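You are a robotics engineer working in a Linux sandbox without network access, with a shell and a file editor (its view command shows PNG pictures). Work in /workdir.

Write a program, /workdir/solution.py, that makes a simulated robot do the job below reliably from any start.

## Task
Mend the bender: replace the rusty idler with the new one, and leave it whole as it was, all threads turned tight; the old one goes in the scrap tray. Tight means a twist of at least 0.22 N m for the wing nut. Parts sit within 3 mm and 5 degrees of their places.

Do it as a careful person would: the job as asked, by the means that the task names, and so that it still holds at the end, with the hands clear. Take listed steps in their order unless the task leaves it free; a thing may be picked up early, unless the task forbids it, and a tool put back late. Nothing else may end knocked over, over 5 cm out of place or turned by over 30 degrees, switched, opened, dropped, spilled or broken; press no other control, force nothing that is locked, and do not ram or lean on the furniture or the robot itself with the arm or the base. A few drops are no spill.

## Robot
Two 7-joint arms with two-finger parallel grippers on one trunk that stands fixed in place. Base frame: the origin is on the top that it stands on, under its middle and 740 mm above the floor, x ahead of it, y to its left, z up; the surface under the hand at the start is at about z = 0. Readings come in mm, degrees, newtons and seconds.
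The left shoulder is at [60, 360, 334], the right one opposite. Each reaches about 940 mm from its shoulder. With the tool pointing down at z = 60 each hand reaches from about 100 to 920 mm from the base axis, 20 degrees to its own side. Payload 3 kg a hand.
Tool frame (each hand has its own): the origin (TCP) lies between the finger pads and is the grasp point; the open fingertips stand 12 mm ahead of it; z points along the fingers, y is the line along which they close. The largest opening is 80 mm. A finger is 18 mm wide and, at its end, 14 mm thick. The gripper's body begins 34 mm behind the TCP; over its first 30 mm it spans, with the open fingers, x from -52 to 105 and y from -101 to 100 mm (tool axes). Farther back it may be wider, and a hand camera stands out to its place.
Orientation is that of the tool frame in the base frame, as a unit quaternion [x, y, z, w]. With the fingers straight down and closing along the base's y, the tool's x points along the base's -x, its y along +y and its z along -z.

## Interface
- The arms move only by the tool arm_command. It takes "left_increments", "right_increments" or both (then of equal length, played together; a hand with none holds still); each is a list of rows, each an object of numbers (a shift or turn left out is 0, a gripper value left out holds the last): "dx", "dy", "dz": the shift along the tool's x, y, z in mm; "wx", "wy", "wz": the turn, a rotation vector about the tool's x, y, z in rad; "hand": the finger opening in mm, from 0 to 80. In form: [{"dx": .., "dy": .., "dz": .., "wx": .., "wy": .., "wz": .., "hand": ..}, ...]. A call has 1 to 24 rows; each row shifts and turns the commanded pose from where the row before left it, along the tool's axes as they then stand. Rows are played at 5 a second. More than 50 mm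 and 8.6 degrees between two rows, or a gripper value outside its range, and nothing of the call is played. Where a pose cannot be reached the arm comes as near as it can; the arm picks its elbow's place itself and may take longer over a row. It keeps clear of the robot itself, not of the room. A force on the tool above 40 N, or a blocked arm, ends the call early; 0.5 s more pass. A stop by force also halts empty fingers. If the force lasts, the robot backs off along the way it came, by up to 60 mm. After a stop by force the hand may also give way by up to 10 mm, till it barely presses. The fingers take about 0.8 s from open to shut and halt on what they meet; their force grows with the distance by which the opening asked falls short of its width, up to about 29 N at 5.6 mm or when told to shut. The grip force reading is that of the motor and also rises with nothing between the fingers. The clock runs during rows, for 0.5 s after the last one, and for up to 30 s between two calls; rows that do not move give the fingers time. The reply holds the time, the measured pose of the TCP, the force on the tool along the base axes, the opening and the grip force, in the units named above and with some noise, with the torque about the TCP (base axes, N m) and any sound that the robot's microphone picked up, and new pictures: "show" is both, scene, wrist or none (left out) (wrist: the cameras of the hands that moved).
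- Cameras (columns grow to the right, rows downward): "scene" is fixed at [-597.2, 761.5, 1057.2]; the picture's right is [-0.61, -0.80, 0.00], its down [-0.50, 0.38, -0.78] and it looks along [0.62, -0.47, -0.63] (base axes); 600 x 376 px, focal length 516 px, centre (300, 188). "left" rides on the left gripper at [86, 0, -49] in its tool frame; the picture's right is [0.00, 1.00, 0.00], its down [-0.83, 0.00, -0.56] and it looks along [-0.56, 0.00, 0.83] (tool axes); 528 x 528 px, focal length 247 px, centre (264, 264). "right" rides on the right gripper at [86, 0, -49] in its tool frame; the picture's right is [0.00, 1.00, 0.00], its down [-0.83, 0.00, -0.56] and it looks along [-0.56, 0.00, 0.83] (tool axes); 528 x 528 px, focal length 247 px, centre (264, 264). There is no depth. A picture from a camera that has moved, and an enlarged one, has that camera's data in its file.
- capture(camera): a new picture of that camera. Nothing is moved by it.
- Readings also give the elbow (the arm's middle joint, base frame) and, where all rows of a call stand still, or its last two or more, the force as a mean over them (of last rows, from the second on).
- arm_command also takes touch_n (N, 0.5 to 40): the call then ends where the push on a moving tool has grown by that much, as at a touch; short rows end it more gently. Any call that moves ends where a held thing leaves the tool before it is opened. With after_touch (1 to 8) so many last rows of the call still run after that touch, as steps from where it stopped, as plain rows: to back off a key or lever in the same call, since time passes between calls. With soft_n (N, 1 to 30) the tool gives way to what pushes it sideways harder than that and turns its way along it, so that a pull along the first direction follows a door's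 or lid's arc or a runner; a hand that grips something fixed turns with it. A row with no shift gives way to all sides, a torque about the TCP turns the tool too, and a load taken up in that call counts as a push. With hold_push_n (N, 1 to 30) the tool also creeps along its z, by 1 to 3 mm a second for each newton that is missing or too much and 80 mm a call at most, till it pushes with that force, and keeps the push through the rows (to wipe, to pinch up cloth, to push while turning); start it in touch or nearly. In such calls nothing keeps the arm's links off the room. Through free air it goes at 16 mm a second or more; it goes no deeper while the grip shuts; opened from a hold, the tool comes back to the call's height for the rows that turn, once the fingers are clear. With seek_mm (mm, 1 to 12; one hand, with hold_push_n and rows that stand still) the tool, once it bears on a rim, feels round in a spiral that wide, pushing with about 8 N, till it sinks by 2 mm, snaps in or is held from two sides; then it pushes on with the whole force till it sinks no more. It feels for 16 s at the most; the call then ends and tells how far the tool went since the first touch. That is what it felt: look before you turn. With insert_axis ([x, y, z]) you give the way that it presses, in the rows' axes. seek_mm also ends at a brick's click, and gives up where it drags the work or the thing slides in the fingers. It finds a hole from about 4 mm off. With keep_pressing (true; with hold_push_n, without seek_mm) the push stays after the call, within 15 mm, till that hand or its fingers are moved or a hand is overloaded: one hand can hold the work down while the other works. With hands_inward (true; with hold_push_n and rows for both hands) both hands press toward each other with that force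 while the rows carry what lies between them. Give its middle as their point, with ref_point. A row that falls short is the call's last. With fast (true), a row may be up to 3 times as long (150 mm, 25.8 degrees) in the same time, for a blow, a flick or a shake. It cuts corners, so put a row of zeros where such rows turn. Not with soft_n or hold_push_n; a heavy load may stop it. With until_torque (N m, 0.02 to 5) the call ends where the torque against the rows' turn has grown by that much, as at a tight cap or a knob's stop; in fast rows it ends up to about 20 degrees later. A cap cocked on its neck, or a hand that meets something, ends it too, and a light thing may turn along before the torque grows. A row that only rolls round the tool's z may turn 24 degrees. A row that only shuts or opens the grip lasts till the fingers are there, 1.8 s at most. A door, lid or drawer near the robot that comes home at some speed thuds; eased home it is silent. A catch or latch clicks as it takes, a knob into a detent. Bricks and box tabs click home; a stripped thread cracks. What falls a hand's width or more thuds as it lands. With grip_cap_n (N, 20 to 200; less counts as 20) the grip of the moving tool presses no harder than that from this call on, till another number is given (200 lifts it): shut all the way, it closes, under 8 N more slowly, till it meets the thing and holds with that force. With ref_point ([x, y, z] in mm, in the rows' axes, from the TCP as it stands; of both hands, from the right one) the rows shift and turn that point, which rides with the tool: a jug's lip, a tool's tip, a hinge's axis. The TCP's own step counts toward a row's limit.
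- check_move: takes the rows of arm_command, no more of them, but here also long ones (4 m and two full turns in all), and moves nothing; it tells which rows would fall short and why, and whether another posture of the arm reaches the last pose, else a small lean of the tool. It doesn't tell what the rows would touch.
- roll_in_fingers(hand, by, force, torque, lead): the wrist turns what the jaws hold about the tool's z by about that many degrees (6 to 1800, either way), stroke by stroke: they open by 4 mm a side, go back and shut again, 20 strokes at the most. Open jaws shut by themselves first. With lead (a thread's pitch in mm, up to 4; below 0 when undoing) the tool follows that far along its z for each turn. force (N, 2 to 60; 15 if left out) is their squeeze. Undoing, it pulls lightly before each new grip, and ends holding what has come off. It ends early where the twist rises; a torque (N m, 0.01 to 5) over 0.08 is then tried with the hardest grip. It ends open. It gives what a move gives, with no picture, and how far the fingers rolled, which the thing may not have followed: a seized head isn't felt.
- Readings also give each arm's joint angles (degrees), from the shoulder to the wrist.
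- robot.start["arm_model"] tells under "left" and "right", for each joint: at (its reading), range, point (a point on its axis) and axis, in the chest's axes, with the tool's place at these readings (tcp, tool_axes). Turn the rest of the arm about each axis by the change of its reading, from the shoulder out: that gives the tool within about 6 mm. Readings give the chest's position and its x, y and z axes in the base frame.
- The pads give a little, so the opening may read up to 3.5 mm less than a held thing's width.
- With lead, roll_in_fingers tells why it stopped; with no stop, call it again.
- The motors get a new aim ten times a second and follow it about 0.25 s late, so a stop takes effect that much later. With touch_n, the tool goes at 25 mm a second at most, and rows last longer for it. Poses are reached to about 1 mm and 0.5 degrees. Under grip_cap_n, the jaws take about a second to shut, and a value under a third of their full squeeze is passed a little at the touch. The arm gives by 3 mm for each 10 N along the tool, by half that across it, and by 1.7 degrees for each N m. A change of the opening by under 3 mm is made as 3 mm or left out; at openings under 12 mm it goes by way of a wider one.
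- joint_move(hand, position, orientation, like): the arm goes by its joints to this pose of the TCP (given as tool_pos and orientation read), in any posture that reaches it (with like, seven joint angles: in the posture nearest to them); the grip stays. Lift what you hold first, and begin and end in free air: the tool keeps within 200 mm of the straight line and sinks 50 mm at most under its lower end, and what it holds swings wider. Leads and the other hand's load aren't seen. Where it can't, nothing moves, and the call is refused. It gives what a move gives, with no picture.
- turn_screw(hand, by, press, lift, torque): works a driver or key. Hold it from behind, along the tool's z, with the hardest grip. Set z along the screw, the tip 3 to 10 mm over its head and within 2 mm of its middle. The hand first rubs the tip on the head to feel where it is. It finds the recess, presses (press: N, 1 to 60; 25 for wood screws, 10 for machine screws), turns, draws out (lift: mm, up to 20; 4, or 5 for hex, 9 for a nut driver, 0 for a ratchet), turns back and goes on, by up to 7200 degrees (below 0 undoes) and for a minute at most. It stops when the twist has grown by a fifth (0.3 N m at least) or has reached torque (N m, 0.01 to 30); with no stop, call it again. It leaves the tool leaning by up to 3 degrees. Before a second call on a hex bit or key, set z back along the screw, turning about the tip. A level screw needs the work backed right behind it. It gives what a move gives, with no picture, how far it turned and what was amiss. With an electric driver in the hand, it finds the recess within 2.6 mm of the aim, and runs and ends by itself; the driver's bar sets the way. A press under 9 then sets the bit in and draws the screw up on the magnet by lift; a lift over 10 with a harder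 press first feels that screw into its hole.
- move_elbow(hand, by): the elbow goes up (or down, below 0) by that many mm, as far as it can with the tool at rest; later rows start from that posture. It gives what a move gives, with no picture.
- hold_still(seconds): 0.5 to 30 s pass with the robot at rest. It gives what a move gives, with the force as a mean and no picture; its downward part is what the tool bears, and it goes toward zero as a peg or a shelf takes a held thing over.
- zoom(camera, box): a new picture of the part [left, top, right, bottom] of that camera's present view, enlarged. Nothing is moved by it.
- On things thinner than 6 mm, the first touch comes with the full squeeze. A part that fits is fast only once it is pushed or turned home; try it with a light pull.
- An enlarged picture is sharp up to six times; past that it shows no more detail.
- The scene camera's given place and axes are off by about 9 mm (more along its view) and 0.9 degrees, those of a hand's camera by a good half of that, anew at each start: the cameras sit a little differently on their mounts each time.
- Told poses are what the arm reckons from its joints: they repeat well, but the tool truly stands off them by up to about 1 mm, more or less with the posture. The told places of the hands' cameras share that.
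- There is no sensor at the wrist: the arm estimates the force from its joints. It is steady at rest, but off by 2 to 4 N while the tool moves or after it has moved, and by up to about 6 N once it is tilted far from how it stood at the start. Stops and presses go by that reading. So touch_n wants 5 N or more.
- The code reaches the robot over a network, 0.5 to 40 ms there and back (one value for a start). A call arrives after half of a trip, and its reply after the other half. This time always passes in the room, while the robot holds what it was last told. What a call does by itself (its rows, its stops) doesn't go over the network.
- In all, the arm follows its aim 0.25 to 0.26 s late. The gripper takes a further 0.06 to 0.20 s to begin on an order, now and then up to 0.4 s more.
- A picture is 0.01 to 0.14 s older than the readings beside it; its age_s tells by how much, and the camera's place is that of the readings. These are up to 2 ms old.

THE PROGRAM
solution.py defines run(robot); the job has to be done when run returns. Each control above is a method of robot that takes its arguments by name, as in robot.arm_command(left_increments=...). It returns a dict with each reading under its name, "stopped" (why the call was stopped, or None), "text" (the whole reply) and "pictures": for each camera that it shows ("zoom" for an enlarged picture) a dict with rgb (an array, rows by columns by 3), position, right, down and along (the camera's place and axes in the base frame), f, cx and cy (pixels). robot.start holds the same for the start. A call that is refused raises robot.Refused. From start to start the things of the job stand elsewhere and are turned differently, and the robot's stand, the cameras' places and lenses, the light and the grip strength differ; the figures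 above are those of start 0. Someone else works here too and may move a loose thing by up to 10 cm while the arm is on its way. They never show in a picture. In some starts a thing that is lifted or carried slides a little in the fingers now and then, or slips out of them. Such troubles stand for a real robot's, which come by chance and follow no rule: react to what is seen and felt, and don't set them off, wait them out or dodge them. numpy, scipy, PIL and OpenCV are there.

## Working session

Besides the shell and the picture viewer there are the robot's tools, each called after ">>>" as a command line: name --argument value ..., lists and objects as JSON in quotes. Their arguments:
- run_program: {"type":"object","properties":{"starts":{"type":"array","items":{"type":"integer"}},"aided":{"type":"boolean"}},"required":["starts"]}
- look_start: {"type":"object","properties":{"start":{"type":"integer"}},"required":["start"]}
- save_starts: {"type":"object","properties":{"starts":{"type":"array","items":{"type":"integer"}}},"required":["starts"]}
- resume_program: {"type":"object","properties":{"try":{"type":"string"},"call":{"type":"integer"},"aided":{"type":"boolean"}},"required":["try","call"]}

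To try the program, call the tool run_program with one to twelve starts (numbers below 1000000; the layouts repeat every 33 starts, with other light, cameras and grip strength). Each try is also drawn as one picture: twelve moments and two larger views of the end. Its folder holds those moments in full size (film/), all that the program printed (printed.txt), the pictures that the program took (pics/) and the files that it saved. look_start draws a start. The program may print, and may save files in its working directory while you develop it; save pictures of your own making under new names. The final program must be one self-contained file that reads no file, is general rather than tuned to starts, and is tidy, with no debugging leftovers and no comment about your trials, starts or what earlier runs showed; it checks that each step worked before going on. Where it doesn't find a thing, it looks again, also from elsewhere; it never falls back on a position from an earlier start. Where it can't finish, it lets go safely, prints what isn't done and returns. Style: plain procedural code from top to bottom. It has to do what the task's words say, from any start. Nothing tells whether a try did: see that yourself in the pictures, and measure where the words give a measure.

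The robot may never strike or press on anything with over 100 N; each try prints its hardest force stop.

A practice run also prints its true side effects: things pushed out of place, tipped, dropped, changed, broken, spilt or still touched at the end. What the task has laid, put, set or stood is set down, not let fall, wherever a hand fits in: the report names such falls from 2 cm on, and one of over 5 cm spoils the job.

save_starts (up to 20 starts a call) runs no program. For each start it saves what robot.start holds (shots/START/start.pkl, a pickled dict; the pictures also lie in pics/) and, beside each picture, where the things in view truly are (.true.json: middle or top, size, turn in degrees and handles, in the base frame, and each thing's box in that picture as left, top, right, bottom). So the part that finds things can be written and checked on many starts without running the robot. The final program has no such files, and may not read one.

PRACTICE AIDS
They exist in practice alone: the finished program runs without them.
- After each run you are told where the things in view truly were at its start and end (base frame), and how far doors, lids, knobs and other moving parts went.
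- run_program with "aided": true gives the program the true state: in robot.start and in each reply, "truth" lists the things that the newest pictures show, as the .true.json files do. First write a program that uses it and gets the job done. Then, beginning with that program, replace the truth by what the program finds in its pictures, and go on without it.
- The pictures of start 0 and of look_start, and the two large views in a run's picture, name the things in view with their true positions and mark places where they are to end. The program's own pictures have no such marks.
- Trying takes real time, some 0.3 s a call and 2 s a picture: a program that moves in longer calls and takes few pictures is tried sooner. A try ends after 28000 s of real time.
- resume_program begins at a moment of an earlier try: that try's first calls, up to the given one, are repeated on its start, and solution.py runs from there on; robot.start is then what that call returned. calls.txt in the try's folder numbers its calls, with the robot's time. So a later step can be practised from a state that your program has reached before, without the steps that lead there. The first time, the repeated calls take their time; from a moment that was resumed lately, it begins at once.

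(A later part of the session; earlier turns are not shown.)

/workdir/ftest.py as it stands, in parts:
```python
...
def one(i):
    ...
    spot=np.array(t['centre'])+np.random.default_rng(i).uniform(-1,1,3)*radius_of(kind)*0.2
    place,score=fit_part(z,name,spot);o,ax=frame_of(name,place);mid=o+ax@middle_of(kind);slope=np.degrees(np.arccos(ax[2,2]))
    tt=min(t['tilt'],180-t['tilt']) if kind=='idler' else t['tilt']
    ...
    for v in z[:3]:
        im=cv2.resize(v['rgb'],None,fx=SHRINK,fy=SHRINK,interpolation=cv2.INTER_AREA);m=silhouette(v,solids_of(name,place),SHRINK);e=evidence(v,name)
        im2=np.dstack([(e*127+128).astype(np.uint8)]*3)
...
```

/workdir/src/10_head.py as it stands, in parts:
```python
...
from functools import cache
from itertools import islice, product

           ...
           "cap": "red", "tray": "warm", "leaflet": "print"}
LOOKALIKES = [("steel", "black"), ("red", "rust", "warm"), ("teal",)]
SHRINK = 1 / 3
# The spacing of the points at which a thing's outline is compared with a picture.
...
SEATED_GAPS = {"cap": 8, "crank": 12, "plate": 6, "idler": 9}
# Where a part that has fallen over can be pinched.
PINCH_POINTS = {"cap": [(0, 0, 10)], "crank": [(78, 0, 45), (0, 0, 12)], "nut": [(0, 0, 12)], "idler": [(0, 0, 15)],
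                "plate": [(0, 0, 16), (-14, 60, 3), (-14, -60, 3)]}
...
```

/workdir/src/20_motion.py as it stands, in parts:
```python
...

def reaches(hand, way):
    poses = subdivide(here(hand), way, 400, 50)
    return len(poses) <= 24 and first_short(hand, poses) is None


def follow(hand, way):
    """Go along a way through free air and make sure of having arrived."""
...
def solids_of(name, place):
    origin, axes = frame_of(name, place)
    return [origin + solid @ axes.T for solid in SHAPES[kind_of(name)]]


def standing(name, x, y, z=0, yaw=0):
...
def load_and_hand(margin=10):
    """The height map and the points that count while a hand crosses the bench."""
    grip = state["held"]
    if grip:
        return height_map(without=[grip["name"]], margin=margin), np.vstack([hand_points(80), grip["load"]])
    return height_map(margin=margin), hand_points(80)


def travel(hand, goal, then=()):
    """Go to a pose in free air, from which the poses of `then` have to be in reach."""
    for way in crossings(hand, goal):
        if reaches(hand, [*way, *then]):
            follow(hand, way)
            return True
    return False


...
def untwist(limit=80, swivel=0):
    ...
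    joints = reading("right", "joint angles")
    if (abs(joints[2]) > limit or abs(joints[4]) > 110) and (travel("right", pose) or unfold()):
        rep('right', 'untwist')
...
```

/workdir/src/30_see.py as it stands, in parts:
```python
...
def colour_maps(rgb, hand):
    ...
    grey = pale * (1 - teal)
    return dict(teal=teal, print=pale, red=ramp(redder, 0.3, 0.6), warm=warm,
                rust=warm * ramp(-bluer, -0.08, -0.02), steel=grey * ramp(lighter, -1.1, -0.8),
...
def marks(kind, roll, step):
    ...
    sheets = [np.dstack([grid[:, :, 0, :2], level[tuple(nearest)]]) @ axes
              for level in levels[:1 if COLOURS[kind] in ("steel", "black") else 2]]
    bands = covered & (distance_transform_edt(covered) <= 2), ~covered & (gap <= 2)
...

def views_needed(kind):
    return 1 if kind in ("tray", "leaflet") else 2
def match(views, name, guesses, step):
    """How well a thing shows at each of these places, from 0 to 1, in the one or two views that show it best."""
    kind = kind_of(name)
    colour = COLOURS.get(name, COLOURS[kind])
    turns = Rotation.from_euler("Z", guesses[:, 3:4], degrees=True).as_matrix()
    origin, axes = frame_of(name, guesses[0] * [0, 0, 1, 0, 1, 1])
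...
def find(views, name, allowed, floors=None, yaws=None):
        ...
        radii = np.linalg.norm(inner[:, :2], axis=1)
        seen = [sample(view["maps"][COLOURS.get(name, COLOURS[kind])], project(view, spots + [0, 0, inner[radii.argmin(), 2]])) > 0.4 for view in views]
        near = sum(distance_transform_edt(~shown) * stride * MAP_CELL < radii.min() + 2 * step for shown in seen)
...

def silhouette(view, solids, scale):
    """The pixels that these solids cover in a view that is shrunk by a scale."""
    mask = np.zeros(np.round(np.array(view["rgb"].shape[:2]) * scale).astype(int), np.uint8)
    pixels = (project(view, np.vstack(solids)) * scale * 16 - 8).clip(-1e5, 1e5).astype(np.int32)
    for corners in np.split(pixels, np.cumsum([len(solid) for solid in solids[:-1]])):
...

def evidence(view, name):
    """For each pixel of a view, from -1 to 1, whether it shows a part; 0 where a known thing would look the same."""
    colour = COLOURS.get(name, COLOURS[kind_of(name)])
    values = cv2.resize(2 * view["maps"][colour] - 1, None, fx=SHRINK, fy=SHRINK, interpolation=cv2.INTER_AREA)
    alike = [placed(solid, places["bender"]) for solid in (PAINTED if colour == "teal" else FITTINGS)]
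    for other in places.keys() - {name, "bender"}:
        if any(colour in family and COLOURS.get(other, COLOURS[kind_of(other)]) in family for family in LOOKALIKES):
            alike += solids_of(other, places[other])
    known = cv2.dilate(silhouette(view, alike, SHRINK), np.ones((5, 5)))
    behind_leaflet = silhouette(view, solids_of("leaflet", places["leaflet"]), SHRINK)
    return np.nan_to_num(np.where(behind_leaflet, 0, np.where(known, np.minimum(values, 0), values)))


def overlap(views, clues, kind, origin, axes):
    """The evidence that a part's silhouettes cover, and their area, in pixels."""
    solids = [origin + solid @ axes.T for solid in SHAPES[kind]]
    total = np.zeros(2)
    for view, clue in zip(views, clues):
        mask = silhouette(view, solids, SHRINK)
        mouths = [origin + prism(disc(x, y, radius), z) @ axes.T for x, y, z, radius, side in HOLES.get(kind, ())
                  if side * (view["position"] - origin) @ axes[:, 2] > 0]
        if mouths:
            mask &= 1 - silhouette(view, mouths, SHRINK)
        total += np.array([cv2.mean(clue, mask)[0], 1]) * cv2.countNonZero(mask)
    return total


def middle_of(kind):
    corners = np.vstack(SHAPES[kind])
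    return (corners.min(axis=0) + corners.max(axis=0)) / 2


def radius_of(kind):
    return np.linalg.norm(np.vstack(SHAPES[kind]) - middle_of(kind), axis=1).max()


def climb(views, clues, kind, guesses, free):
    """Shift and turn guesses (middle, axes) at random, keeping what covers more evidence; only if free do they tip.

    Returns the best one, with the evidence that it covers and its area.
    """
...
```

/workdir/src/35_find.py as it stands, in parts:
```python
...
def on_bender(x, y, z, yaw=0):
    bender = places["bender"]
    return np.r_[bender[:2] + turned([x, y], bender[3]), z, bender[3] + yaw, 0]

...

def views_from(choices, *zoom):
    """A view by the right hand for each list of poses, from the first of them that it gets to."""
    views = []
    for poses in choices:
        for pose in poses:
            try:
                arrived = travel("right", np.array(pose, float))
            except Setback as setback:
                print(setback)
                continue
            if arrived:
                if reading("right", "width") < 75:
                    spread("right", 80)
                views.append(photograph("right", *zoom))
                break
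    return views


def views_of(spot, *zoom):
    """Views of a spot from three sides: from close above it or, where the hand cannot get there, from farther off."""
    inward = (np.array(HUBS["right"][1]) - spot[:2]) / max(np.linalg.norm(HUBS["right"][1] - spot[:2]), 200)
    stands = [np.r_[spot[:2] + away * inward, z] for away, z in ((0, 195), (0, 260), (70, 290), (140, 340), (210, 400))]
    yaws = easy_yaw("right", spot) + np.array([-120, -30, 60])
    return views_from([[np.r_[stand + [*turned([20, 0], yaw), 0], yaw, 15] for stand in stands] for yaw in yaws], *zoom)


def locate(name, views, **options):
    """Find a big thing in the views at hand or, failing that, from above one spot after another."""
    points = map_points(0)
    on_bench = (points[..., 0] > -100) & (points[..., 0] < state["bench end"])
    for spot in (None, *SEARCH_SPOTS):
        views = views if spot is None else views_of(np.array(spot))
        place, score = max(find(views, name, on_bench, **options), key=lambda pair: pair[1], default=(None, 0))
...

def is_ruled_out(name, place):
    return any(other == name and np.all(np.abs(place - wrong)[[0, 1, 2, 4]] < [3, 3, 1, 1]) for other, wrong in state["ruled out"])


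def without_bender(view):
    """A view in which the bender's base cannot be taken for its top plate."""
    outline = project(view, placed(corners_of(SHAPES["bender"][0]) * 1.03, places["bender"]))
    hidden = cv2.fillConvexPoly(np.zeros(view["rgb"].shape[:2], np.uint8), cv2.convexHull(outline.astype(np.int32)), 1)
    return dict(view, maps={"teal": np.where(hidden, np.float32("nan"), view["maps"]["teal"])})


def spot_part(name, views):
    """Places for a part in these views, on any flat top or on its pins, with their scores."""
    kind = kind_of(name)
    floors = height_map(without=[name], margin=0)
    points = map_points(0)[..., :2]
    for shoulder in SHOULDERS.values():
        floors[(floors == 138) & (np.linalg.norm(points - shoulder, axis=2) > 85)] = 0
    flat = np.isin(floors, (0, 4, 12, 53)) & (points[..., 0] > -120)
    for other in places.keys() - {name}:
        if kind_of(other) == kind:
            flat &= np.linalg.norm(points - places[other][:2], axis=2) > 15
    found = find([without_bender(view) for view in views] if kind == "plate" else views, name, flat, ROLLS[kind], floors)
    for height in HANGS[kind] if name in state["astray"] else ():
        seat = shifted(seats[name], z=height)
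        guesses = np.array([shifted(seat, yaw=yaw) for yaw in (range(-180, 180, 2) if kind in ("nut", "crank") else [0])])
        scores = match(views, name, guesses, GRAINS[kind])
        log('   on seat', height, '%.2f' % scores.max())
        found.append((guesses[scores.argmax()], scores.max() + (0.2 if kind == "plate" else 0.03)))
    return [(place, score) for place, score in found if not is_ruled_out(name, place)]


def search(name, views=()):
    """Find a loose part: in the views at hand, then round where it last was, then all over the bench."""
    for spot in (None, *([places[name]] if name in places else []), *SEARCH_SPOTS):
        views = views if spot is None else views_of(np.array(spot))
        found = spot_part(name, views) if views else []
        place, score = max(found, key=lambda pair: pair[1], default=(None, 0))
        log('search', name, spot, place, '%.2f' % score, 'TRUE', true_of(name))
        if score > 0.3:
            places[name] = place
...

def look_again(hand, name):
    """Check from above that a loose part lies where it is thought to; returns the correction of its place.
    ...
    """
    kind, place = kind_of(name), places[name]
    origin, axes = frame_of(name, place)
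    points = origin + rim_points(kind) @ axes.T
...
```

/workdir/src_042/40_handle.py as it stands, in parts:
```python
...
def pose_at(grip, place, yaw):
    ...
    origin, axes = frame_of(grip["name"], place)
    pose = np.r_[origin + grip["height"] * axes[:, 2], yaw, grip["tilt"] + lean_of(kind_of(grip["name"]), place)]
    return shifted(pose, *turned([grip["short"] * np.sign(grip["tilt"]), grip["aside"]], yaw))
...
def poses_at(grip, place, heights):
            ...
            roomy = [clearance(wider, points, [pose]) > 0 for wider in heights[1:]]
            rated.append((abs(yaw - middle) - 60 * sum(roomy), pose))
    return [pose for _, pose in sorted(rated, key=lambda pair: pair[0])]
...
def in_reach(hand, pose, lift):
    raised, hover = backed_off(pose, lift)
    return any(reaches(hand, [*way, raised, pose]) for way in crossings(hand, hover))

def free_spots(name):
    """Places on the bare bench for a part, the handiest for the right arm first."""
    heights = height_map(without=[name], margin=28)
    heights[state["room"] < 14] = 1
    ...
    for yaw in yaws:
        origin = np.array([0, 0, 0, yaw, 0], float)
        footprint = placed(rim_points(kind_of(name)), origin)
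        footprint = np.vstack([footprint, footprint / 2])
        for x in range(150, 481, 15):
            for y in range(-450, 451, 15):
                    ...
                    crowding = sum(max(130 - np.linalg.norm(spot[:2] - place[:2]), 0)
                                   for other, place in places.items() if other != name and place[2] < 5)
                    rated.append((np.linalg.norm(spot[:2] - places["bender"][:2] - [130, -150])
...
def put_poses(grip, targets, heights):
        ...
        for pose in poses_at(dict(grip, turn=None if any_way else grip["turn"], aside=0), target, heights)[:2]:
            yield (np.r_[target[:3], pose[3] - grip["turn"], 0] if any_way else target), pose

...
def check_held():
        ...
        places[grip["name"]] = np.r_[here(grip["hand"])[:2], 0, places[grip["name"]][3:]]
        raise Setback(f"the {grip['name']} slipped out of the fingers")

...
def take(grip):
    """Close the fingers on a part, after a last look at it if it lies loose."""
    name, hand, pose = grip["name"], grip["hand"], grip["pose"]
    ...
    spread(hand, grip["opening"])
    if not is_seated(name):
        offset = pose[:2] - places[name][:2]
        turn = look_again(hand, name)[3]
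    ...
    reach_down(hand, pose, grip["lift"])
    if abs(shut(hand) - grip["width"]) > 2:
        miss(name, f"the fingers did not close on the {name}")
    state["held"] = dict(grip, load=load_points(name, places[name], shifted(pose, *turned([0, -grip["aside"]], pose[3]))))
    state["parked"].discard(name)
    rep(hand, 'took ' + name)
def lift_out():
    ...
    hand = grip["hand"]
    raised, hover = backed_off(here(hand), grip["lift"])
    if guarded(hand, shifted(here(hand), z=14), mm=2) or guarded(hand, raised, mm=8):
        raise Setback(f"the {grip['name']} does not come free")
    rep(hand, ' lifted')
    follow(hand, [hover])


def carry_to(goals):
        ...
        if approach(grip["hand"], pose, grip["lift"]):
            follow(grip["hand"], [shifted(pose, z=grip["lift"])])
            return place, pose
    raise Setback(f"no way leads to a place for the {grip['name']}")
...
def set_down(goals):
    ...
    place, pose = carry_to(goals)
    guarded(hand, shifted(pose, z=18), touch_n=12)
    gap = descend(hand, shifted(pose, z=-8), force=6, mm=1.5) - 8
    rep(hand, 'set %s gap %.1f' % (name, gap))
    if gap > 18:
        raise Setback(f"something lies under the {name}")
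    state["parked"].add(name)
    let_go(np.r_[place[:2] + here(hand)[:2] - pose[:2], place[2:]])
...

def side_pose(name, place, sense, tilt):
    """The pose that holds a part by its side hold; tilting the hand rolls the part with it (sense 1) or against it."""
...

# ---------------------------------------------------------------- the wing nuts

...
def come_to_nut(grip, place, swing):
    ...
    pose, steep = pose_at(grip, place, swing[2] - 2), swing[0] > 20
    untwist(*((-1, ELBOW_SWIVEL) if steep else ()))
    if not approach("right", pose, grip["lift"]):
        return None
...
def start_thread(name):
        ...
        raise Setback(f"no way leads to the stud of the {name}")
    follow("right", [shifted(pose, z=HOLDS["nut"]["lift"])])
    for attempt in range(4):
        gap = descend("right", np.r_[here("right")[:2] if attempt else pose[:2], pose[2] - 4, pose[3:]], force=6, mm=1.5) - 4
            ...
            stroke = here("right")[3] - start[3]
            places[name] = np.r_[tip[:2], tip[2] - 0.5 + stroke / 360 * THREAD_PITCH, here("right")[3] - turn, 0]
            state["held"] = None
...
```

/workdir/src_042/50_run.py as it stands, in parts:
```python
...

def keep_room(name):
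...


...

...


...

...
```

View /tmp/m.png

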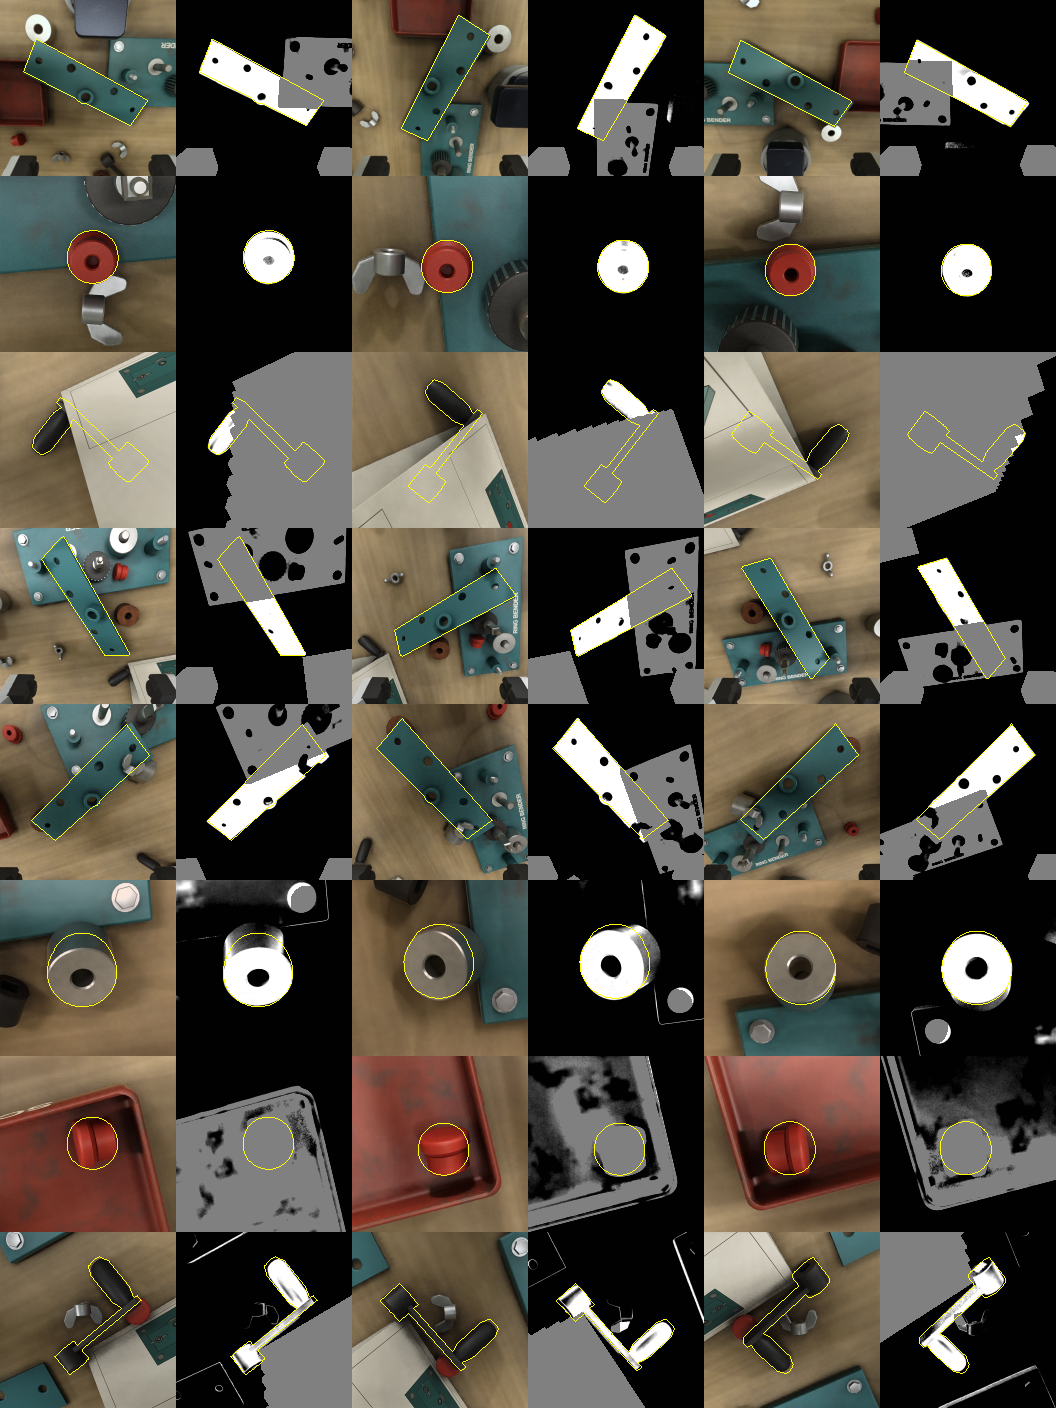

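```bash
cd /workdir && cat > /tmp/col.py <<'E'
import sys;sys.path.insert(0,'/workdir')
from ftest import *
def tones(v):
    logs=np.log(cv2.GaussianBlur(v['rgb'].astype(np.float32),(0,0),0.7)+8)
    return np.dstack([logs[...,0]-logs[...,1],logs[...,2]-logs[...,1],logs.mean(axis=2)])-state['wood']['right']
def at(v,P):
    px=project(v,P).astype(int);ok=((px>=0)&(px<528)).all(1);return tones(v)[px[ok,1],px[ok,0]]
rng=np.random.default_rng(0)
acc={}
for c in C:
    if c['name'] not in('cap','rusty idler'): continue
    z,w=setup(c);t=c['true'];r=7 if c['name']=='cap' else 11
    P=np.array(t['centre'])+np.c_[disc(0,0,r),np.zeros(32)+3]
    a=np.vstack([at(v,P) for v in z]);acc.setdefault((c['run'][-3:],c['name'][:3]),[]).append(a)
    tr=places['tray'];P=np.c_[tr[:2]+rng.uniform(-45,45,(200,2)),np.zeros(200)+4]
    a=np.vstack([at(v,P) for v in w]);a=a[a[:,0]>0.1]
    if len(a)>30 and c['name']=='cap': acc.setdefault((c['run'][-3:],'tray'),[]).append(a)
for k in sorted(acc,key=lambda k:k[::-1]):
    a=np.vstack(acc[k]);print(k,*[np.round(np.percentile(a[:,i],[10,50,90]),2) for i in range(3)])
E
export OMP_NUM_THREADS=1 OPENBLAS_NUM_THREADS=1; python3 /tmp/col.py
```

```text
('132', 'cap') [0.77 0.95 1.04] [0.01 0.05 0.11] [-0.87 -0.64 -0.39]
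('134', 'cap') [0.72 0.78 0.93] [0.04 0.1  0.13] [-0.51 -0.35 -0.27]
('136', 'cap') [0.88 0.96 1.02] [0.01 0.04 0.08] [-1.21 -0.78 -0.55]
('153', 'cap') [0.67 0.93 0.99] [-0.01  0.05  0.14] [-0.92 -0.51 -0.17]
('155', 'cap') [0.62 0.67 0.72] [0.14 0.15 0.18] [-0.55 -0.43 -0.34]
('156', 'cap') [0.79 0.95 1.02] [0.02 0.05 0.12] [-1.1  -0.77 -0.36]
('158', 'cap') [0.77 0.95 1.05] [-0.    0.05  0.1 ] [-0.9  -0.51 -0.23]
('132', 'rus') [0.34 0.36 0.38] [-0.17 -0.13 -0.08] [-0.9  -0.65 -0.51]
('134', 'rus') [0.33 0.36 0.39] [-0.19 -0.15 -0.11] [-0.89 -0.72 -0.47]
('136', 'rus') [0.32 0.34 0.36] [-0.17 -0.15 -0.11] [-0.76 -0.67 -0.6 ]
('153', 'rus') [0.27 0.31 0.37] [-0.19 -0.14 -0.1 ] [-0.91 -0.5  -0.22]
('155', 'rus') [0.29 0.32 0.36] [-0.17 -0.12 -0.06] [-0.77 -0.6  -0.41]
('156', 'rus') [0.29 0.33 0.36] [-0.17 -0.12 -0.07] [-0.7  -0.57 -0.37]
('158', 'rus') [0.28 0.31 0.34] [-0.16 -0.13 -0.09] [-0.53 -0.45 -0.23]
('163', 'rus') [0.26 0.33 0.36] [-0.15 -0.1   0.02] [-1.04 -0.59 -0.37]
('132', 'tray') [0.31 0.41 0.58] [0.09 0.14 0.17] [-0.84 -0.4  -0.2 ]
('134', 'tray') [0.26 0.42 0.48] [0.1  0.13 0.17] [-0.44 -0.33 -0.22]
('155', 'tray') [0.36 0.47 0.58] [0.08 0.12 0.16] [-0.79 -0.36 -0.17]
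('156', 'tray') [0.33 0.41 0.52] [0.11 0.15 0.18] [-0.67 -0.4  -0.25]
('158', 'tray') [0.3  0.42 0.59] [0.07 0.15 0.18] [-1.27 -0.63 -0.23]
```

```bash
cd /workdir && python3 - <<'E'
from ed import sub
sub('src/10_head.py',('''LOOKALIKES = [("steel", "black"), ("red", "rust", "warm"), ("teal",)]
''','''GREYS = ("steel", "black")
'''))
s=open('src/30_see.py').read()
s=s.replace('red=ramp(redder, 0.3, 0.6)','red=ramp(redder, 0.46, 0.68)')
s=s.replace('if COLOURS[kind] in ("steel", "black") else','if COLOURS[kind] in GREYS else')
s=s.replace('''    kind = kind_of(name)
    colour = COLOURS.get(name, COLOURS[kind])
    turns''','''    kind, colour = kind_of(name), colour_of(name)
    turns''')
s=s.replace('view["maps"][COLOURS.get(name, COLOURS[kind])]','view["maps"][colour_of(name)]')
s=s.replace('''def views_needed(kind):''','''def colour_of(name):
    return COLOURS.get(name, COLOURS[kind_of(name)])


def views_needed(kind):''')
a=s.index('def evidence(');
s=s[:a]+'''def evidence(view, name):
    """For each pixel of a view, from -1 to 1, whether it shows a part; 0 where a known thing would look the same."""
    colour = colour_of(name)
    values = cv2.resize(2 * view["maps"][colour] - 1, None, fx=SHRINK, fy=SHRINK, interpolation=cv2.INTER_AREA)
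    alike = [placed(solid, places["bender"]) for solid in (FITTINGS if colour in GREYS else PAINTED if colour == "teal" else ())]
    for other in places.keys() - {name, "bender"}:
        if colour in GREYS and colour_of(other) in GREYS:
            alike += solids_of(other, places[other])
    if alike:
        values = np.where(cv2.dilate(silhouette(view, alike), np.ones((5, 5))), np.minimum(values, 0), values)
    return np.nan_to_num(values * (1 - silhouette(view, solids_of("leaflet", places["leaflet"]))))


def overlap(views, clues, kind, origin, axes):
    """The evidence that a part's silhouettes cover, and their area, in pixels."""
    solids = [origin + solid @ axes.T for solid in SHAPES[kind]]
    total = np.zeros(2)
    for view, clue in zip(views, clues):
        mask = silhouette(view, solids)
        mouths = [origin + prism(disc(x, y, radius), z) @ axes.T for x, y, z, radius, side in HOLES.get(kind, ())
                  if side * (view["position"] - origin) @ axes[:, 2] > 0]
        if mouths:
            mask &= 1 - silhouette(view, mouths)
        total += np.array([cv2.mean(clue, mask)[0], 1]) * cv2.countNonZero(mask)
    return total


@cache
def middle_of(kind):
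    corners = np.vstack(SHAPES[kind])
    return (corners.min(axis=0) + corners.max(axis=0)) / 2


@cache
def radius_of(kind):
    return np.linalg.norm(np.vstack(SHAPES[kind]) - middle_of(kind), axis=1).max()


def climb(views, name, guesses, free):
    """Shift and turn guesses (middle, axes) at random, keeping what covers more evidence; only if free do they tip.

    A part has to rest on what lies under it. Returns the best guess after the evidence that it covers and its area.
    """
    kind, random = kind_of(name), np.random.default_rng(0)
    clues, heights = [evidence(view, name) for view in views], height_map(without=[name, "leaflet"], margin=2)

    def rated(middle, axes):
        points = middle + (body_points(kind) - middle_of(kind)) @ axes.T
        floors, lowest = height_at(heights, points), points[:, 2].min()
        middle = middle + [0, 0, np.clip(lowest, min(floors.min(), 12), min(floors.max() + 2, 105)) - lowest]
        return overlap(views, clues, kind, middle - axes @ middle_of(kind), axes) * (kind != "plate" or axes[2, 2] > 0), middle, axes

    best = [rated(*guess) for guess in guesses]
    for keep, tries, size in ((24, 40, 0.25), (10, 80, 0.15), (4, 120, 0.07), (2, 150, 0.025)):
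        best = sorted(best, key=lambda entry: -entry[0][0])[:keep]
        for index, _ in product(range(len(best)), range(tries)):
            step = random.normal(size=6) * size * (random.random(6) < 0.5) * [1, 1, 1, free, free, 1]
            _, middle, axes = best[index]
            trial = rated(middle + step[:3] * radius_of(kind) / 2, Rotation.from_rotvec(step[3:]).as_matrix() @ axes)
            best[index] = max(best[index], trial, key=lambda entry: entry[0][0])
    return max(best, key=lambda entry: entry[0][0])


def fit_part(views, name, spot):
    """The place, in any attitude, at which a part near a spot best fits close views, and its score up to 1."""
    kind = kind_of(name)
    rests = [frame_of(name, np.array([0, 0, 0, yaw, *rest]))[1] for rest in RESTS[kind] for yaw in range(0, 360, 15)]
    upright_fit = climb(views, name, [(spot, axes) for axes in rests[:24]], False)
    anyhow = [(spot, axes) for axes in (*rests, *Rotation.random(300, random_state=0).as_matrix())]
    free_fit = climb(views, name, [upright_fit[1:], *anyhow], True)
    tipped = np.degrees(np.arccos(np.clip(free_fit[2][2] @ upright_fit[2][2], -1, 1)))
    stands = tipped < 3 or upright_fit[0][0] > free_fit[0][0] * (0.97 if tipped < 20 and kind != "plate" else 0.99)
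    (covered, area), middle, axes = upright_fit if stands else free_fit
    axes = axes * [1, -1, -1] if kind == "idler" and axes[2, 2] < 0 else axes
    origin, turns = middle - axes @ middle_of(kind), Rotation.from_matrix(axes).as_euler("ZXY", degrees=True)
    lowest = origin[2] + (np.vstack(SHAPES[kind]) @ axes[2]).min()
    log('   fit %s up %.2f free %.2f' % (name, upright_fit[0][0] / max(upright_fit[0][1], 1), free_fit[0][0] / max(free_fit[0][1], 1)))
    return np.r_[origin[:2], lowest * (lowest > 3), turns[0], RESTS[kind][0] if stands else turns[1:]], covered / max(area, 1)
'''
s=s.replace('''def silhouette(view, solids, scale):
    """The pixels that these solids cover in a view that is shrunk by a scale."""
    mask = np.zeros(np.round(np.array(view["rgb"].shape[:2]) * scale).astype(int), np.uint8)
    pixels = (project(view, np.vstack(solids)) * scale * 16 - 8)''','''def silhouette(view, solids):
    """The pixels that these solids cover in a shrunk view."""
    mask = np.zeros(np.round(np.array(view["rgb"].shape[:2]) * SHRINK).astype(int), np.uint8)
    pixels = (project(view, np.vstack(solids)) * SHRINK * 16 - 8)''')
open('src/30_see.py','w').write(s)
sub('ftest.py',('solids_of(name,place),SHRINK)','solids_of(name,place))'),('np.arccos(ax[2,2])','np.arccos(min(ax[2,2],1))'))
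E
export OMP_NUM_THREADS=1 OPENBLAS_NUM_THREADS=1; time python3 ftest.py all
```

```text
11 134 cap         z 24 tilt 180/  0 err [  0   0 -14] sc 0.77  up 0.77 free 0.77 2s BAD
31 153 cap         z 26 tilt  81/ 92 err [ 0 -1 -1] sc 0.70  up 0.59 free 0.70 2s BAD
34 153 plate       z 40 tilt  16/ 15 err [-2 -2 -4] sc 0.62  up 0.59 free 0.62 5s BAD
44 155 plate       z 48 tilt   8/  0 err [-2 -1 -6] sc 0.58  up 0.58 free 0.56 5s BAD
49 156 new idler   z 22 tilt 155/  0 err [ 3  0 -7] sc 0.76  up 0.76 free 0.76 3s BAD
65 163 crank       z 14 tilt 113/102 err [-2 -1 -1] sc 0.53  up 0.15 free 0.53 2s BAD
69 163 plate       z 18 tilt  14/  0 err [-3  1 -8] sc 0.78  up 0.78 free 0.77 5s BAD
bad 7 of 70 scores of good [0.2  0.39 0.42 0.44 0.46 0.46 0.47 0.5 ]
real	1m53.611s
user	3m38.690s
sys	0m3.091s
```

```bash
cd /workdir && python3 - <<'E'
from ed import sub
s=open('src/30_see.py').read()
a=s.index('def silhouette(');b=s.index('def overlap(')
s=s[:a]+'''def silhouette(view, solids, paints=repeat(1)):
    """A shrunk view with these solids painted into it, one over the other."""
    mask = np.zeros(np.round(np.array(view["rgb"].shape[:2]) * SHRINK).astype(int), np.uint8)
    pixels = (project(view, np.vstack(solids)) * SHRINK * 16 - 8).clip(-1e5, 1e5).astype(np.int32)
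    for corners, paint in zip(np.split(pixels, np.cumsum([len(solid) for solid in solids[:-1]])), paints):
        cv2.fillConvexPoly(mask, cv2.convexHull(corners), paint, shift=4)
    return mask


def evidence(view, name):
    """For each pixel of a view, from -1 to 1, whether it shows a part; at most 0 where a known thing looks the same."""
    colour = colour_of(name)
    known = [(placed(solid, places["bender"]), paint) for solids, paint in ((PAINTED, "teal"), (FITTINGS, "steel")) for solid in solids]
    known += [(solid, colour_of(other)) for other in places.keys() - {name, "bender", "leaflet"} for solid in solids_of(other, places[other])]
    solids, paints = zip(*sorted(known, key=lambda pair: pair[0][:, 2].max()))
    alike = silhouette(view, solids, [int(paint == colour or {paint, colour} == set(GREYS)) for paint in paints])
    values = cv2.resize(2 * view["maps"][colour] - 1, alike.shape[::-1], interpolation=cv2.INTER_AREA)
    values = np.where(cv2.dilate(alike, np.ones((5, 5))), np.minimum(values, 0), values)
    return np.nan_to_num(values * (1 - silhouette(view, solids_of("leaflet", places["leaflet"]))))


'''+s[b:]
open('src/30_see.py','w').write(s)
sub('src/10_head.py',('import islice, product','import islice, product, repeat'),
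('''# Where a part that has fallen over can be pinched.
''','''# The slope from which a part that is let go settles on its foot, and where one that has fallen over can be pinched.
SETTLES = {"cap": 36, "crank": 20, "nut": 35, "idler": 36, "plate": 45}
'''))

sub('src/20_motion.py',
('''def reaches(hand, way):
    poses = subdivide(here(hand), way, 400, 50)
    return len(poses) <= 24 and first_short(hand, poses) is None


''',''),
('''def travel(hand, goal, then=()):
    """Go to a pose in free air, from which the poses of `then` have to be in reach."""
    for way in crossings(hand, goal):
        if reaches(hand, [*way, *then]):
            follow(hand, way)
            return True
    return False
''','''def way_to(hand, goal, then=()):
    """A way that the arm can go to a pose in free air, from which the poses of `then` are in reach; or None."""
    short_at_goal = 0
    for way in crossings(hand, goal):
        poses = subdivide(here(hand), [*way, *then], 400, 50)
        short = first_short(hand, poses) if len(poses) <= 24 else 0
        if short is None:
            return way
        short_at_goal += short >= len(poses) - len(then) - 1
        if short_at_goal == 4:
            break
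    return None


def travel(hand, goal, then=()):
    way = way_to(hand, goal, then)
    if way:
        follow(hand, way)
    return bool(way)
'''),
('if (abs(joints[2]) > limit or abs(joints[4]) > 110)','if (abs(joints[2] - swivel) > limit or abs(joints[4]) > 110)'))

s=open('src/35_find.py').read()
s=s.replace('z, bender[3] + yaw, 0]','z, bender[3] + yaw, 0, 0]')
a=s.index('def views_from(');b=s.index('def locate(')
s=s[:a]+'''def views_from(choices, *zoom):
    """A view by the right hand for each list of poses, from the first of them that is clear and that it gets to."""
    views, (heights, points) = [], load_and_hand()
    for poses in choices:
        for pose in np.array(poses, float):
            try:
                arrived = clearance(heights, points, [pose]) > 20 and travel("right", pose)
            except Setback as setback:
                print(setback)
                log('SETBACK view', setback)
                continue
            if arrived:
                if reading("right", "width") < 75:
                    spread("right", 80)
                views.append(photograph("right", *zoom))
                break
    return views


def views_of(spot, radius=None):
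    """Views of a spot from three sides: from close above it or, where the hand cannot get there, from farther off.

    With a radius they are more aslant, and enlarged to what lies within it.
    """
    inward = (HUBS["right"][1] - spot[:2]) / max(np.linalg.norm(HUBS["right"][1] - spot[:2]), 200)
    stands = [np.r_[spot[:2] + away * inward, z] for away, z in ((0, 195), (0, 260), (70, 220), (70, 290), (140, 340), (210, 400))]
    ahead, turns, zoom = (-45, (-135, -25, 85), (spot, radius)) if radius else (20, (-120, -30, 60), ())
    yaws = easy_yaw("right", spot) + np.array(turns)
    return views_from([[np.r_[stand + [*turned([ahead, 0], yaw), 0], yaw, 15] for stand in stands] for yaw in yaws], *zoom)


'''+s[b:]
a=s.index('def is_ruled_out(');b=s.index('def look_again(')
s=s[:a]+'''def is_ruled_out(name, place):
    return any(other == name and np.all(np.abs(place - wrong)[:3] < [3, 3, 1]) for other, wrong in state["ruled out"])


def middle_at(name, place):
    origin, axes = frame_of(name, place)
    return origin + axes @ middle_of(kind_of(name))


def without_bender(view):
    """A view in which the bender's base cannot be taken for its top plate."""
    outline = project(view, placed(PAINTED[0] * 1.03, places["bender"]))
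    hidden = cv2.fillConvexPoly(np.zeros(view["rgb"].shape[:2], np.uint8), cv2.convexHull(outline.astype(np.int32)), 1)
    return dict(view, maps={"teal": np.where(hidden, np.float32("nan"), view["maps"]["teal"])})


def sightings(name, views):
    """Places where these views may show a part lying, with their scores, the likeliest first."""
    kind = kind_of(name)
    floors = height_map(without=[name], margin=0)
    points = map_points(0)[..., :2]
    for shoulder in SHOULDERS.values():
        floors[(floors == 138) & (np.linalg.norm(points - shoulder, axis=2) > 85)] = 0
    allowed = np.isin(floors, (0, 4, 6, 12, 53)) & (points[..., 0] > -120)
    for other in places.keys() - {name}:
        if colour_of(other) == colour_of(name):
            allowed &= np.linalg.norm(points - places[other][:2], axis=2) > radius_of(kind_of(other)) * (other != "bender")
    found = find([without_bender(view) for view in views] if kind == "plate" else views, name, allowed, floors)
    return sorted(found, key=lambda pair: -pair[1])


def on_its_pins(name, views):
    """The place on its pins at which these views best show a part, and its score."""
    kind, found = kind_of(name), [(None, 0)]
    for height in HANGS[kind]:
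        yaws = range(-180, 180, 2) if kind in ("nut", "crank") else [0]
        guesses = np.array([shifted(seats[name], z=height, yaw=yaw) for yaw in yaws])
        scores = match(views, name, guesses, GRAINS[kind])
        if not is_ruled_out(name, guesses[0]):
            found.append((guesses[scores.argmax()], scores.max()))
    return max(found, key=lambda pair: pair[1])


def pick_out(name, views, looked):
    """The place of a part that these views hint at, made sure of from close by; or None.

    looked lists the spots that were looked at in vain.
    """
    kind, found = kind_of(name), sightings(name, views)
    if name in places:
        seat, score = on_its_pins(name, views)
        log('   on seat', seat, '%.2f' % score)
        if score > 0.3 and (kind == "plate" or all(score > other - 0.05 for _, other in found)):
            return seat
    elif found and found[0][1] > 0.3 and not found[0][0][4]:
        return found[0][0]
    hints = [(middle_at(name, place), place, score) for place, score in found if score > 0.12]
    if kind == "plate":
        hints.append((middle_at(name, shifted(seats[name], z=15)), None, 0))
    for spot, rough, rough_score in hints[:5]:
        if all(np.linalg.norm(spot[:2] - other[:2]) > 20 for other in looked):
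            close = views_of(spot, 1.2 * radius_of(kind) + 22)
            place, score = fit_part(close, name, spot) if len(close) > 1 else (rough, rough_score)
            log('   close', len(close), spot, '%.2f' % rough_score, middle_at(name, place), '%.2f' % score, 'slope %.0f' % np.degrees(np.arccos(frame_of(name, place)[1][2, 2] - 1e-9)))
            if score > 0.3:
                return place
            looked.append(spot)
    return None


def search(name, views=()):
    """Find a loose part: in the views at hand, then round where it last was, then all over the bench."""
    looked = []
    for spot in (None, *([places[name]] if name in places else []), *SEARCH_SPOTS):
        views = views if spot is None else views_of(np.array(spot))
        place = pick_out(name, views, looked) if views else None
        if views: log('search', name, spot, len(views), place, 'TRUE', true_of(name))
        if place is not None:
            places[name] = place
            state["parked"].discard(name)
            state["astray"].discard(name)
            return
    raise Setback(f"the {name} is not to be seen")


'''+s[b:]
s=s.replace('''    origin, axes = frame_of(name, place)
    points = origin + rim_points(kind) @ axes.T
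    view = photograph(hand, (points.min(axis=0) + points.max(axis=0)) / 2, 0.7 * np.ptp(points, axis=0).max() + 20)
''','''    view = photograph(hand, middle_at(name, place), 1.2 * radius_of(kind_of(name)) + 22)
''').replace('    kind, place = kind_of(name), places[name]\n    view =','    place = places[name]\n    view =')
open('src/35_find.py','w').write(s.rstrip('\n')+'\n\n\n')

s=open('src/40_handle.py').read()
a=s.index('def side_pose(');b=s.index('# ---------------------------------------------------------------- the wing nuts')
s=s[:a]+'''def loose_poses(name):
    """Poses that pinch a part in any attitude, each with the tilt at which to put it down.

    First come those that leave it so nearly upright that it settles on its foot; the others leave it on its side.
    """
    kind, (origin, axes) = kind_of(name), frame_of(name, places[name])
    pointer = axes[:, 2] if abs(axes[2, 2]) < 0.9 else axes[:, 0]
    ends = np.arange(-30, 56, 5)
    ups = np.array([tool_axes([0, 0, 0, 0, end])[2] for end in ends])
    rated = []
    for (rank, point), turn in product(enumerate(PINCH_POINTS[kind]), range(0, 360, 15)):
        spot = origin + axes @ point
        off_easy = wrap(np.degrees(np.arctan2(pointer[1], pointer[0])) + turn - easy_yaw("right", spot))
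        for tilt in range(-35, 56, 15 if turn % 90 else 5) if abs(off_easy) < 150 else ():
            pose = np.r_[spot, easy_yaw("right", spot) + off_easy, tilt]
            rises = np.clip(ups @ (axes[:, 2] @ tool_axes(pose)), -1, 1)
            slopes = np.degrees(np.arccos(np.abs(rises) if kind == "idler" else rises))
            costs = np.where(slopes < SETTLES[kind], slopes, 60 + np.abs(slopes - 90) / 2) + 0.05 * np.abs(ends - tilt)
            cost = max(costs.min(), 12) + 0.1 * abs(tilt - 10) + 0.03 * abs(off_easy) + 8 * rank + 30 * bool(turn % 90)
            rated.append((cost, pose, ends[costs.argmin()]))
    return [entry[1:] for entry in sorted(rated, key=lambda entry: entry[0])]


def loose_grips(name):
    """Grips on a part in any attitude for which the hand has room."""
    heights = height_map(without=[name], margin=2)
    for pinch, end in loose_poses(name):
        for spare, raised in product((16, 8), (0, 3, 6)):
            pose = shifted(pinch, z=raised)
            x, y, z = load_points(name, places[name], pose).T
            opening = min(2 * np.abs(y[(np.abs(x) < 13) & (z < 8)]).max(initial=0) + spare, 81)
            fits = spare < opening <= 80 and z[np.abs(x) < 55].min() > -36
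            if fits and is_open("right", pose, heights, hand_points(opening), 30):
                yield dict(name=name, hand="right", pose=pose, opening=opening, width=None, height=0, aside=0, lift=30, end=end)
                break


def loose_goals(tilt):
    """Roomy spots on the bare bench, with their poses at a tilt, for the held part however it is held."""
    grip = state["held"]
    name, hand, points = grip["name"], grip["hand"], np.vstack([hand_points(grip["opening"]), grip["load"]])
    for margin in (50, 16):
        heights = np.maximum(height_map(without=[name], margin=margin, kept=True), 25 * (state["room"] < margin))
        for spot, turn in product(free_spots(name)[::5], (0, -50, 50, -100)):
            pose = np.r_[spot[:3], easy_yaw(hand, spot) + turn, tilt]
            pose[2] = 1 - (points @ tool_axes(pose)[2]).min()
            if np.linalg.norm(spot[:2] - places[name][:2]) > 40 and is_open(hand, pose, heights, points, 16):
                yield spot, pose


def stand_up(name):
    """Take a part that has fallen over, tilt it towards its foot as far as the hand can, and put it down."""
    grip = next((grip for grip in islice(loose_grips(name), 30) if in_reach("right", grip["pose"], grip["lift"])), None)
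    if not grip:
        raise Setback(f"no grip reaches the fallen {name}")
    log('upend', name, grip["pose"], 'end', grip["end"], 'opening %.0f' % grip["opening"])
    take(grip)
    lift_out()
    state["astray"].add(name)
    set_down(loose_goals(grip["end"]))


'''+s[b:]
open('src/40_handle.py','w').write(s)
sub('src/40_handle.py',
('grip["tilt"] + lean_of(kind_of(grip["name"]), place)]','grip["tilt"] + place[5]]'),
('rated.append((abs(yaw - middle) - 60 * sum(roomy), pose))','rated.append((abs(yaw - middle) - 60 * sum(roomy) + 3 * max(325 - arm_span(grip["hand"], pose), 0), pose))'),
('    return any(reaches(hand, [*way, raised, pose]) for way in crossings(hand, hover))','    return bool(way_to(hand, hover, then=[raised, pose]))'),
('heights = height_map(without=[name], margin=28)','heights = height_map(without=[name], margin=28, kept=True)'),
('''        origin = np.array([0, 0, 0, yaw, 0], float)
        footprint = placed(rim_points(kind_of(name)), origin)
        footprint = np.vstack([footprint, footprint / 2])
''','''        origin = standing(name, 0, 0, 0, yaw)
        footprint = placed(body_points(kind_of(name)), origin)
'''),
('for other, place in places.items() if other != name and place[2] < 5)','for other, place in [*places.items(), *state["kept"].items()] if other != name and place[2] < 5)'),
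('(np.r_[target[:3], pose[3] - grip["turn"], 0] if any_way','(np.r_[target[:3], pose[3] - grip["turn"], 0, 0] if any_way'),
('''    grip = state["held"]
    if grip and abs(reading(grip["hand"], "width") - grip["width"]) > 3:
        state["held"] = None
        state["astray"].add(grip["name"])
''','''    """Make sure that the held part is in the fingers as it was taken."""
    grip = state["held"]
    if grip and abs(reading(grip["hand"], "width") - grip["width"]) > 3:
        width = shut(grip["hand"])
        state["held"] = dict(grip, width=width) if width > 3 else None
        state["astray"].add(grip["name"])
'''),
('''slipped out of the fingers")''','''slipped {'in' if state['held'] else 'out of'} the fingers")'''),
('''    """Close the fingers on a part, after a last look at it if it lies loose."""''','''    """Close the fingers on a part, after a last look at it if it stands loose."""'''),
('    if not is_seated(name):\n        offset','    if not is_seated(name) and is_upright(name):\n        offset'),
('''    if abs(shut(hand) - grip["width"]) > 2:
        miss(name, f"the fingers did not close on the {name}")
    state["held"] = dict(grip, load=load_points(name, places[name], shifted(pose, *turned([0, -grip["aside"]], pose[3]))))
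''','''    width = shut(hand)
    if width < 3 or abs(width - (grip["width"] or width)) > 2:
        miss(name, f"the fingers did not close on the {name}")
    load = load_points(name, places[name], shifted(pose, *turned([0, -grip["aside"]], pose[3])))
    state["held"] = dict(grip, width=width, load=load)
'''),
('''    if guarded(hand, shifted(here(hand), z=14), mm=2) or guarded(hand, raised, mm=8):
        raise Setback(f"the {grip['name']} does not come free")
    rep(hand, ' lifted')
    follow(hand, [hover])
''','''    if guarded(hand, shifted(here(hand), z=14), mm=2) or guarded(hand, raised, mm=8):
        raise Setback(f"the {grip['name']} does not come free")
    rep(hand, ' lifted')
'''),
('    raised, hover = backed_off(here(hand), grip["lift"])\n','    raised, _ = backed_off(here(hand), grip["lift"])\n'),
('''            follow(grip["hand"], [shifted(pose, z=grip["lift"])])
            return place, pose''','''            return place, pose'''),
('''    guarded(hand, shifted(pose, z=18), touch_n=12)
''','''    guarded(hand, shifted(pose, z=min(here(hand)[2] - pose[2], 18)), touch_n=12)
'''),
('''    if gap > 18:
        raise''','''    if gap > 18:
        state["failed poses"].append(pose)
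        raise'''),
('''    untwist(*((-1, ELBOW_SWIVEL) if steep else ()))
''','''    untwist(*((45 if state["held"] else -1, ELBOW_SWIVEL) if steep else (110,) if state["held"] else ()))
'''),
('''    follow("right", [shifted(pose, z=HOLDS["nut"]["lift"])])
    for attempt in range(4):''','''    for attempt in range(4):'''),
('here("right")[3] - turn, 0]','here("right")[3] - turn, 0, 0]'),
)

s=open('src/50_run.py').read()
a=s.index('def keep_room(');b=s.index('def relay(')
s=s[:a]+'''def keep_room(name):
    """Keep a spot free for a big part, so that the small ones do not take it."""
    for spot in handy_spots(name)[:1]:
        state["kept"][name] = spot


'''+s[b:]
a=s.index('def park(');b=s.index('def park_nut(')
s=s[:a]+'''def park(name):
    spots = [state["kept"].pop(name)] if name in state["kept"] else []
    spots += handy_spots(name, state["swing"][name][0] if name in state["swing"] else 0)
    if all(np.linalg.norm(places[name][:3] - spot[:3]) > 12 for spot in spots):
        fetch(name, spots)
        set_down(goals_for(spots))


'''+s[b:]
a=s.index('def free_hands(');b=s.index('def persist(')
s=s[:a]+'''def free_hands():
    """After a setback: lay a held part on the bench, open the fingers and back away."""
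    for _ in range(3):
        try:
            if state["held"]:
                lift_out()
                set_down(loose_goals(here(state["held"]["hand"])[4]))
        except Setback as setback:
            print(setback)
            log('SETBACK freeing', setback)
    grip, state["held"] = state["held"], None
    if grip:
        move(grip["hand"], shifted(here(grip["hand"]), z=5 - here(grip["hand"])[2]), mm=4, touch_n=8)
        places[grip["name"]] = np.r_[here(grip["hand"])[:2], 0, places[grip["name"]][3:]]
    for hand in SHOULDERS:
        if here(hand)[2] < 150:
            spread(hand, float(np.clip(reading(hand, "width") + 12, 52, 72)))
            move(hand, *backed_off(here(hand), 30), touch_n=20)


def recover(name):
    """After a setback: look the bench over anew, find a part that is loose or has gone astray, and stand it up."""
    stand_aside(seats["far nut"])
    untwist()
    map_bench(overview())
    for _ in range(6):
        if name in state["astray"] or not is_seated(name):
            search(name)
        if is_upright(name):
            return
        stand_up(name)
    raise Setback(f"the {name} does not stay upright")


'''+s[b:]
open('src/50_run.py','w').write(s)
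sub('src/50_run.py',
('targets = [np.r_[tray[:2] + turned([x, y], tray[3]), 4, 0, 0] for x in (0, 15, 26) for y in (0, 20, 40, -20)]',
 'targets = [standing(name, *tray[:2] + turned([x, y], tray[3]), 4) for x in (15, 26, 0) for y in (20, 40, 0, -20)]'),
('elif name in state["parked"] or places[name][4] or not pick_up','elif not pick_up'),
('''    else:
        fetch(name, [], [state["swing"][name][0]])''','''    else:
        if state["swing"][name][0] > 20:
            untwist(-1, ELBOW_SWIVEL)
        fetch(name, [], [state["swing"][name][0]])'''),
('"swing": {}, "parked"','"swing": {}, "kept": {}, "parked"'))
E
sed -i "s/def true_of(name): return \[(\[round(v) for v in t\['centre'\]\],round(t\['yaw'\]),\[round(v) for v in t\['foot_top_z'\]\])/def true_of(name): return [([round(v) for v in t['centre']],round(t['yaw']),t['tilt'])/" src/dev.py
./res.sh t_job.py -; cat chk.py | head -30; cat layouts.py
```

```text
import ast,builtins,sys,symtable
src=open(sys.argv[1] if len(sys.argv)>1 else 'solution.py').read()
top=symtable.symtable(src,'s','exec');defined={s.get_name() for s in top.get_symbols() if s.is_assigned() or s.is_imported() or s.is_namespace()}|set(dir(builtins))
used=set()
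def walk(t):
    for s in t.get_symbols():
        if s.is_referenced() and (s.is_global() or t is top):
            used.add(s.get_name())
            if s.get_name() not in defined: print('undefined',s.get_name(),'in',t.get_name())
    for c in t.get_children(): walk(c)
walk(top)
if len(sys.argv)>2: print('unused',defined-used-set(dir(builtins)))
import pickle,numpy as np
exec(open('/workdir/solution.py').read())
def log(*a): pass
LAY=pickle.load(open('/workdir/layouts.pkl','rb'))
def layout(s,apart=True):
    class R: start=pickle.load(open(f'/workdir/shots/{s}/start.pkl','rb'))
    begin(R);L=LAY[s];places.update({k:v.copy() for k,v in L['places'].items()});seats.update(L['seats']);state['bench end']=L['end'];state['room']=L['room'].astype(np.float32)
    if apart:
        for k in('cap','crank','plate','near nut','far nut','rusty idler'): del places[k]
```

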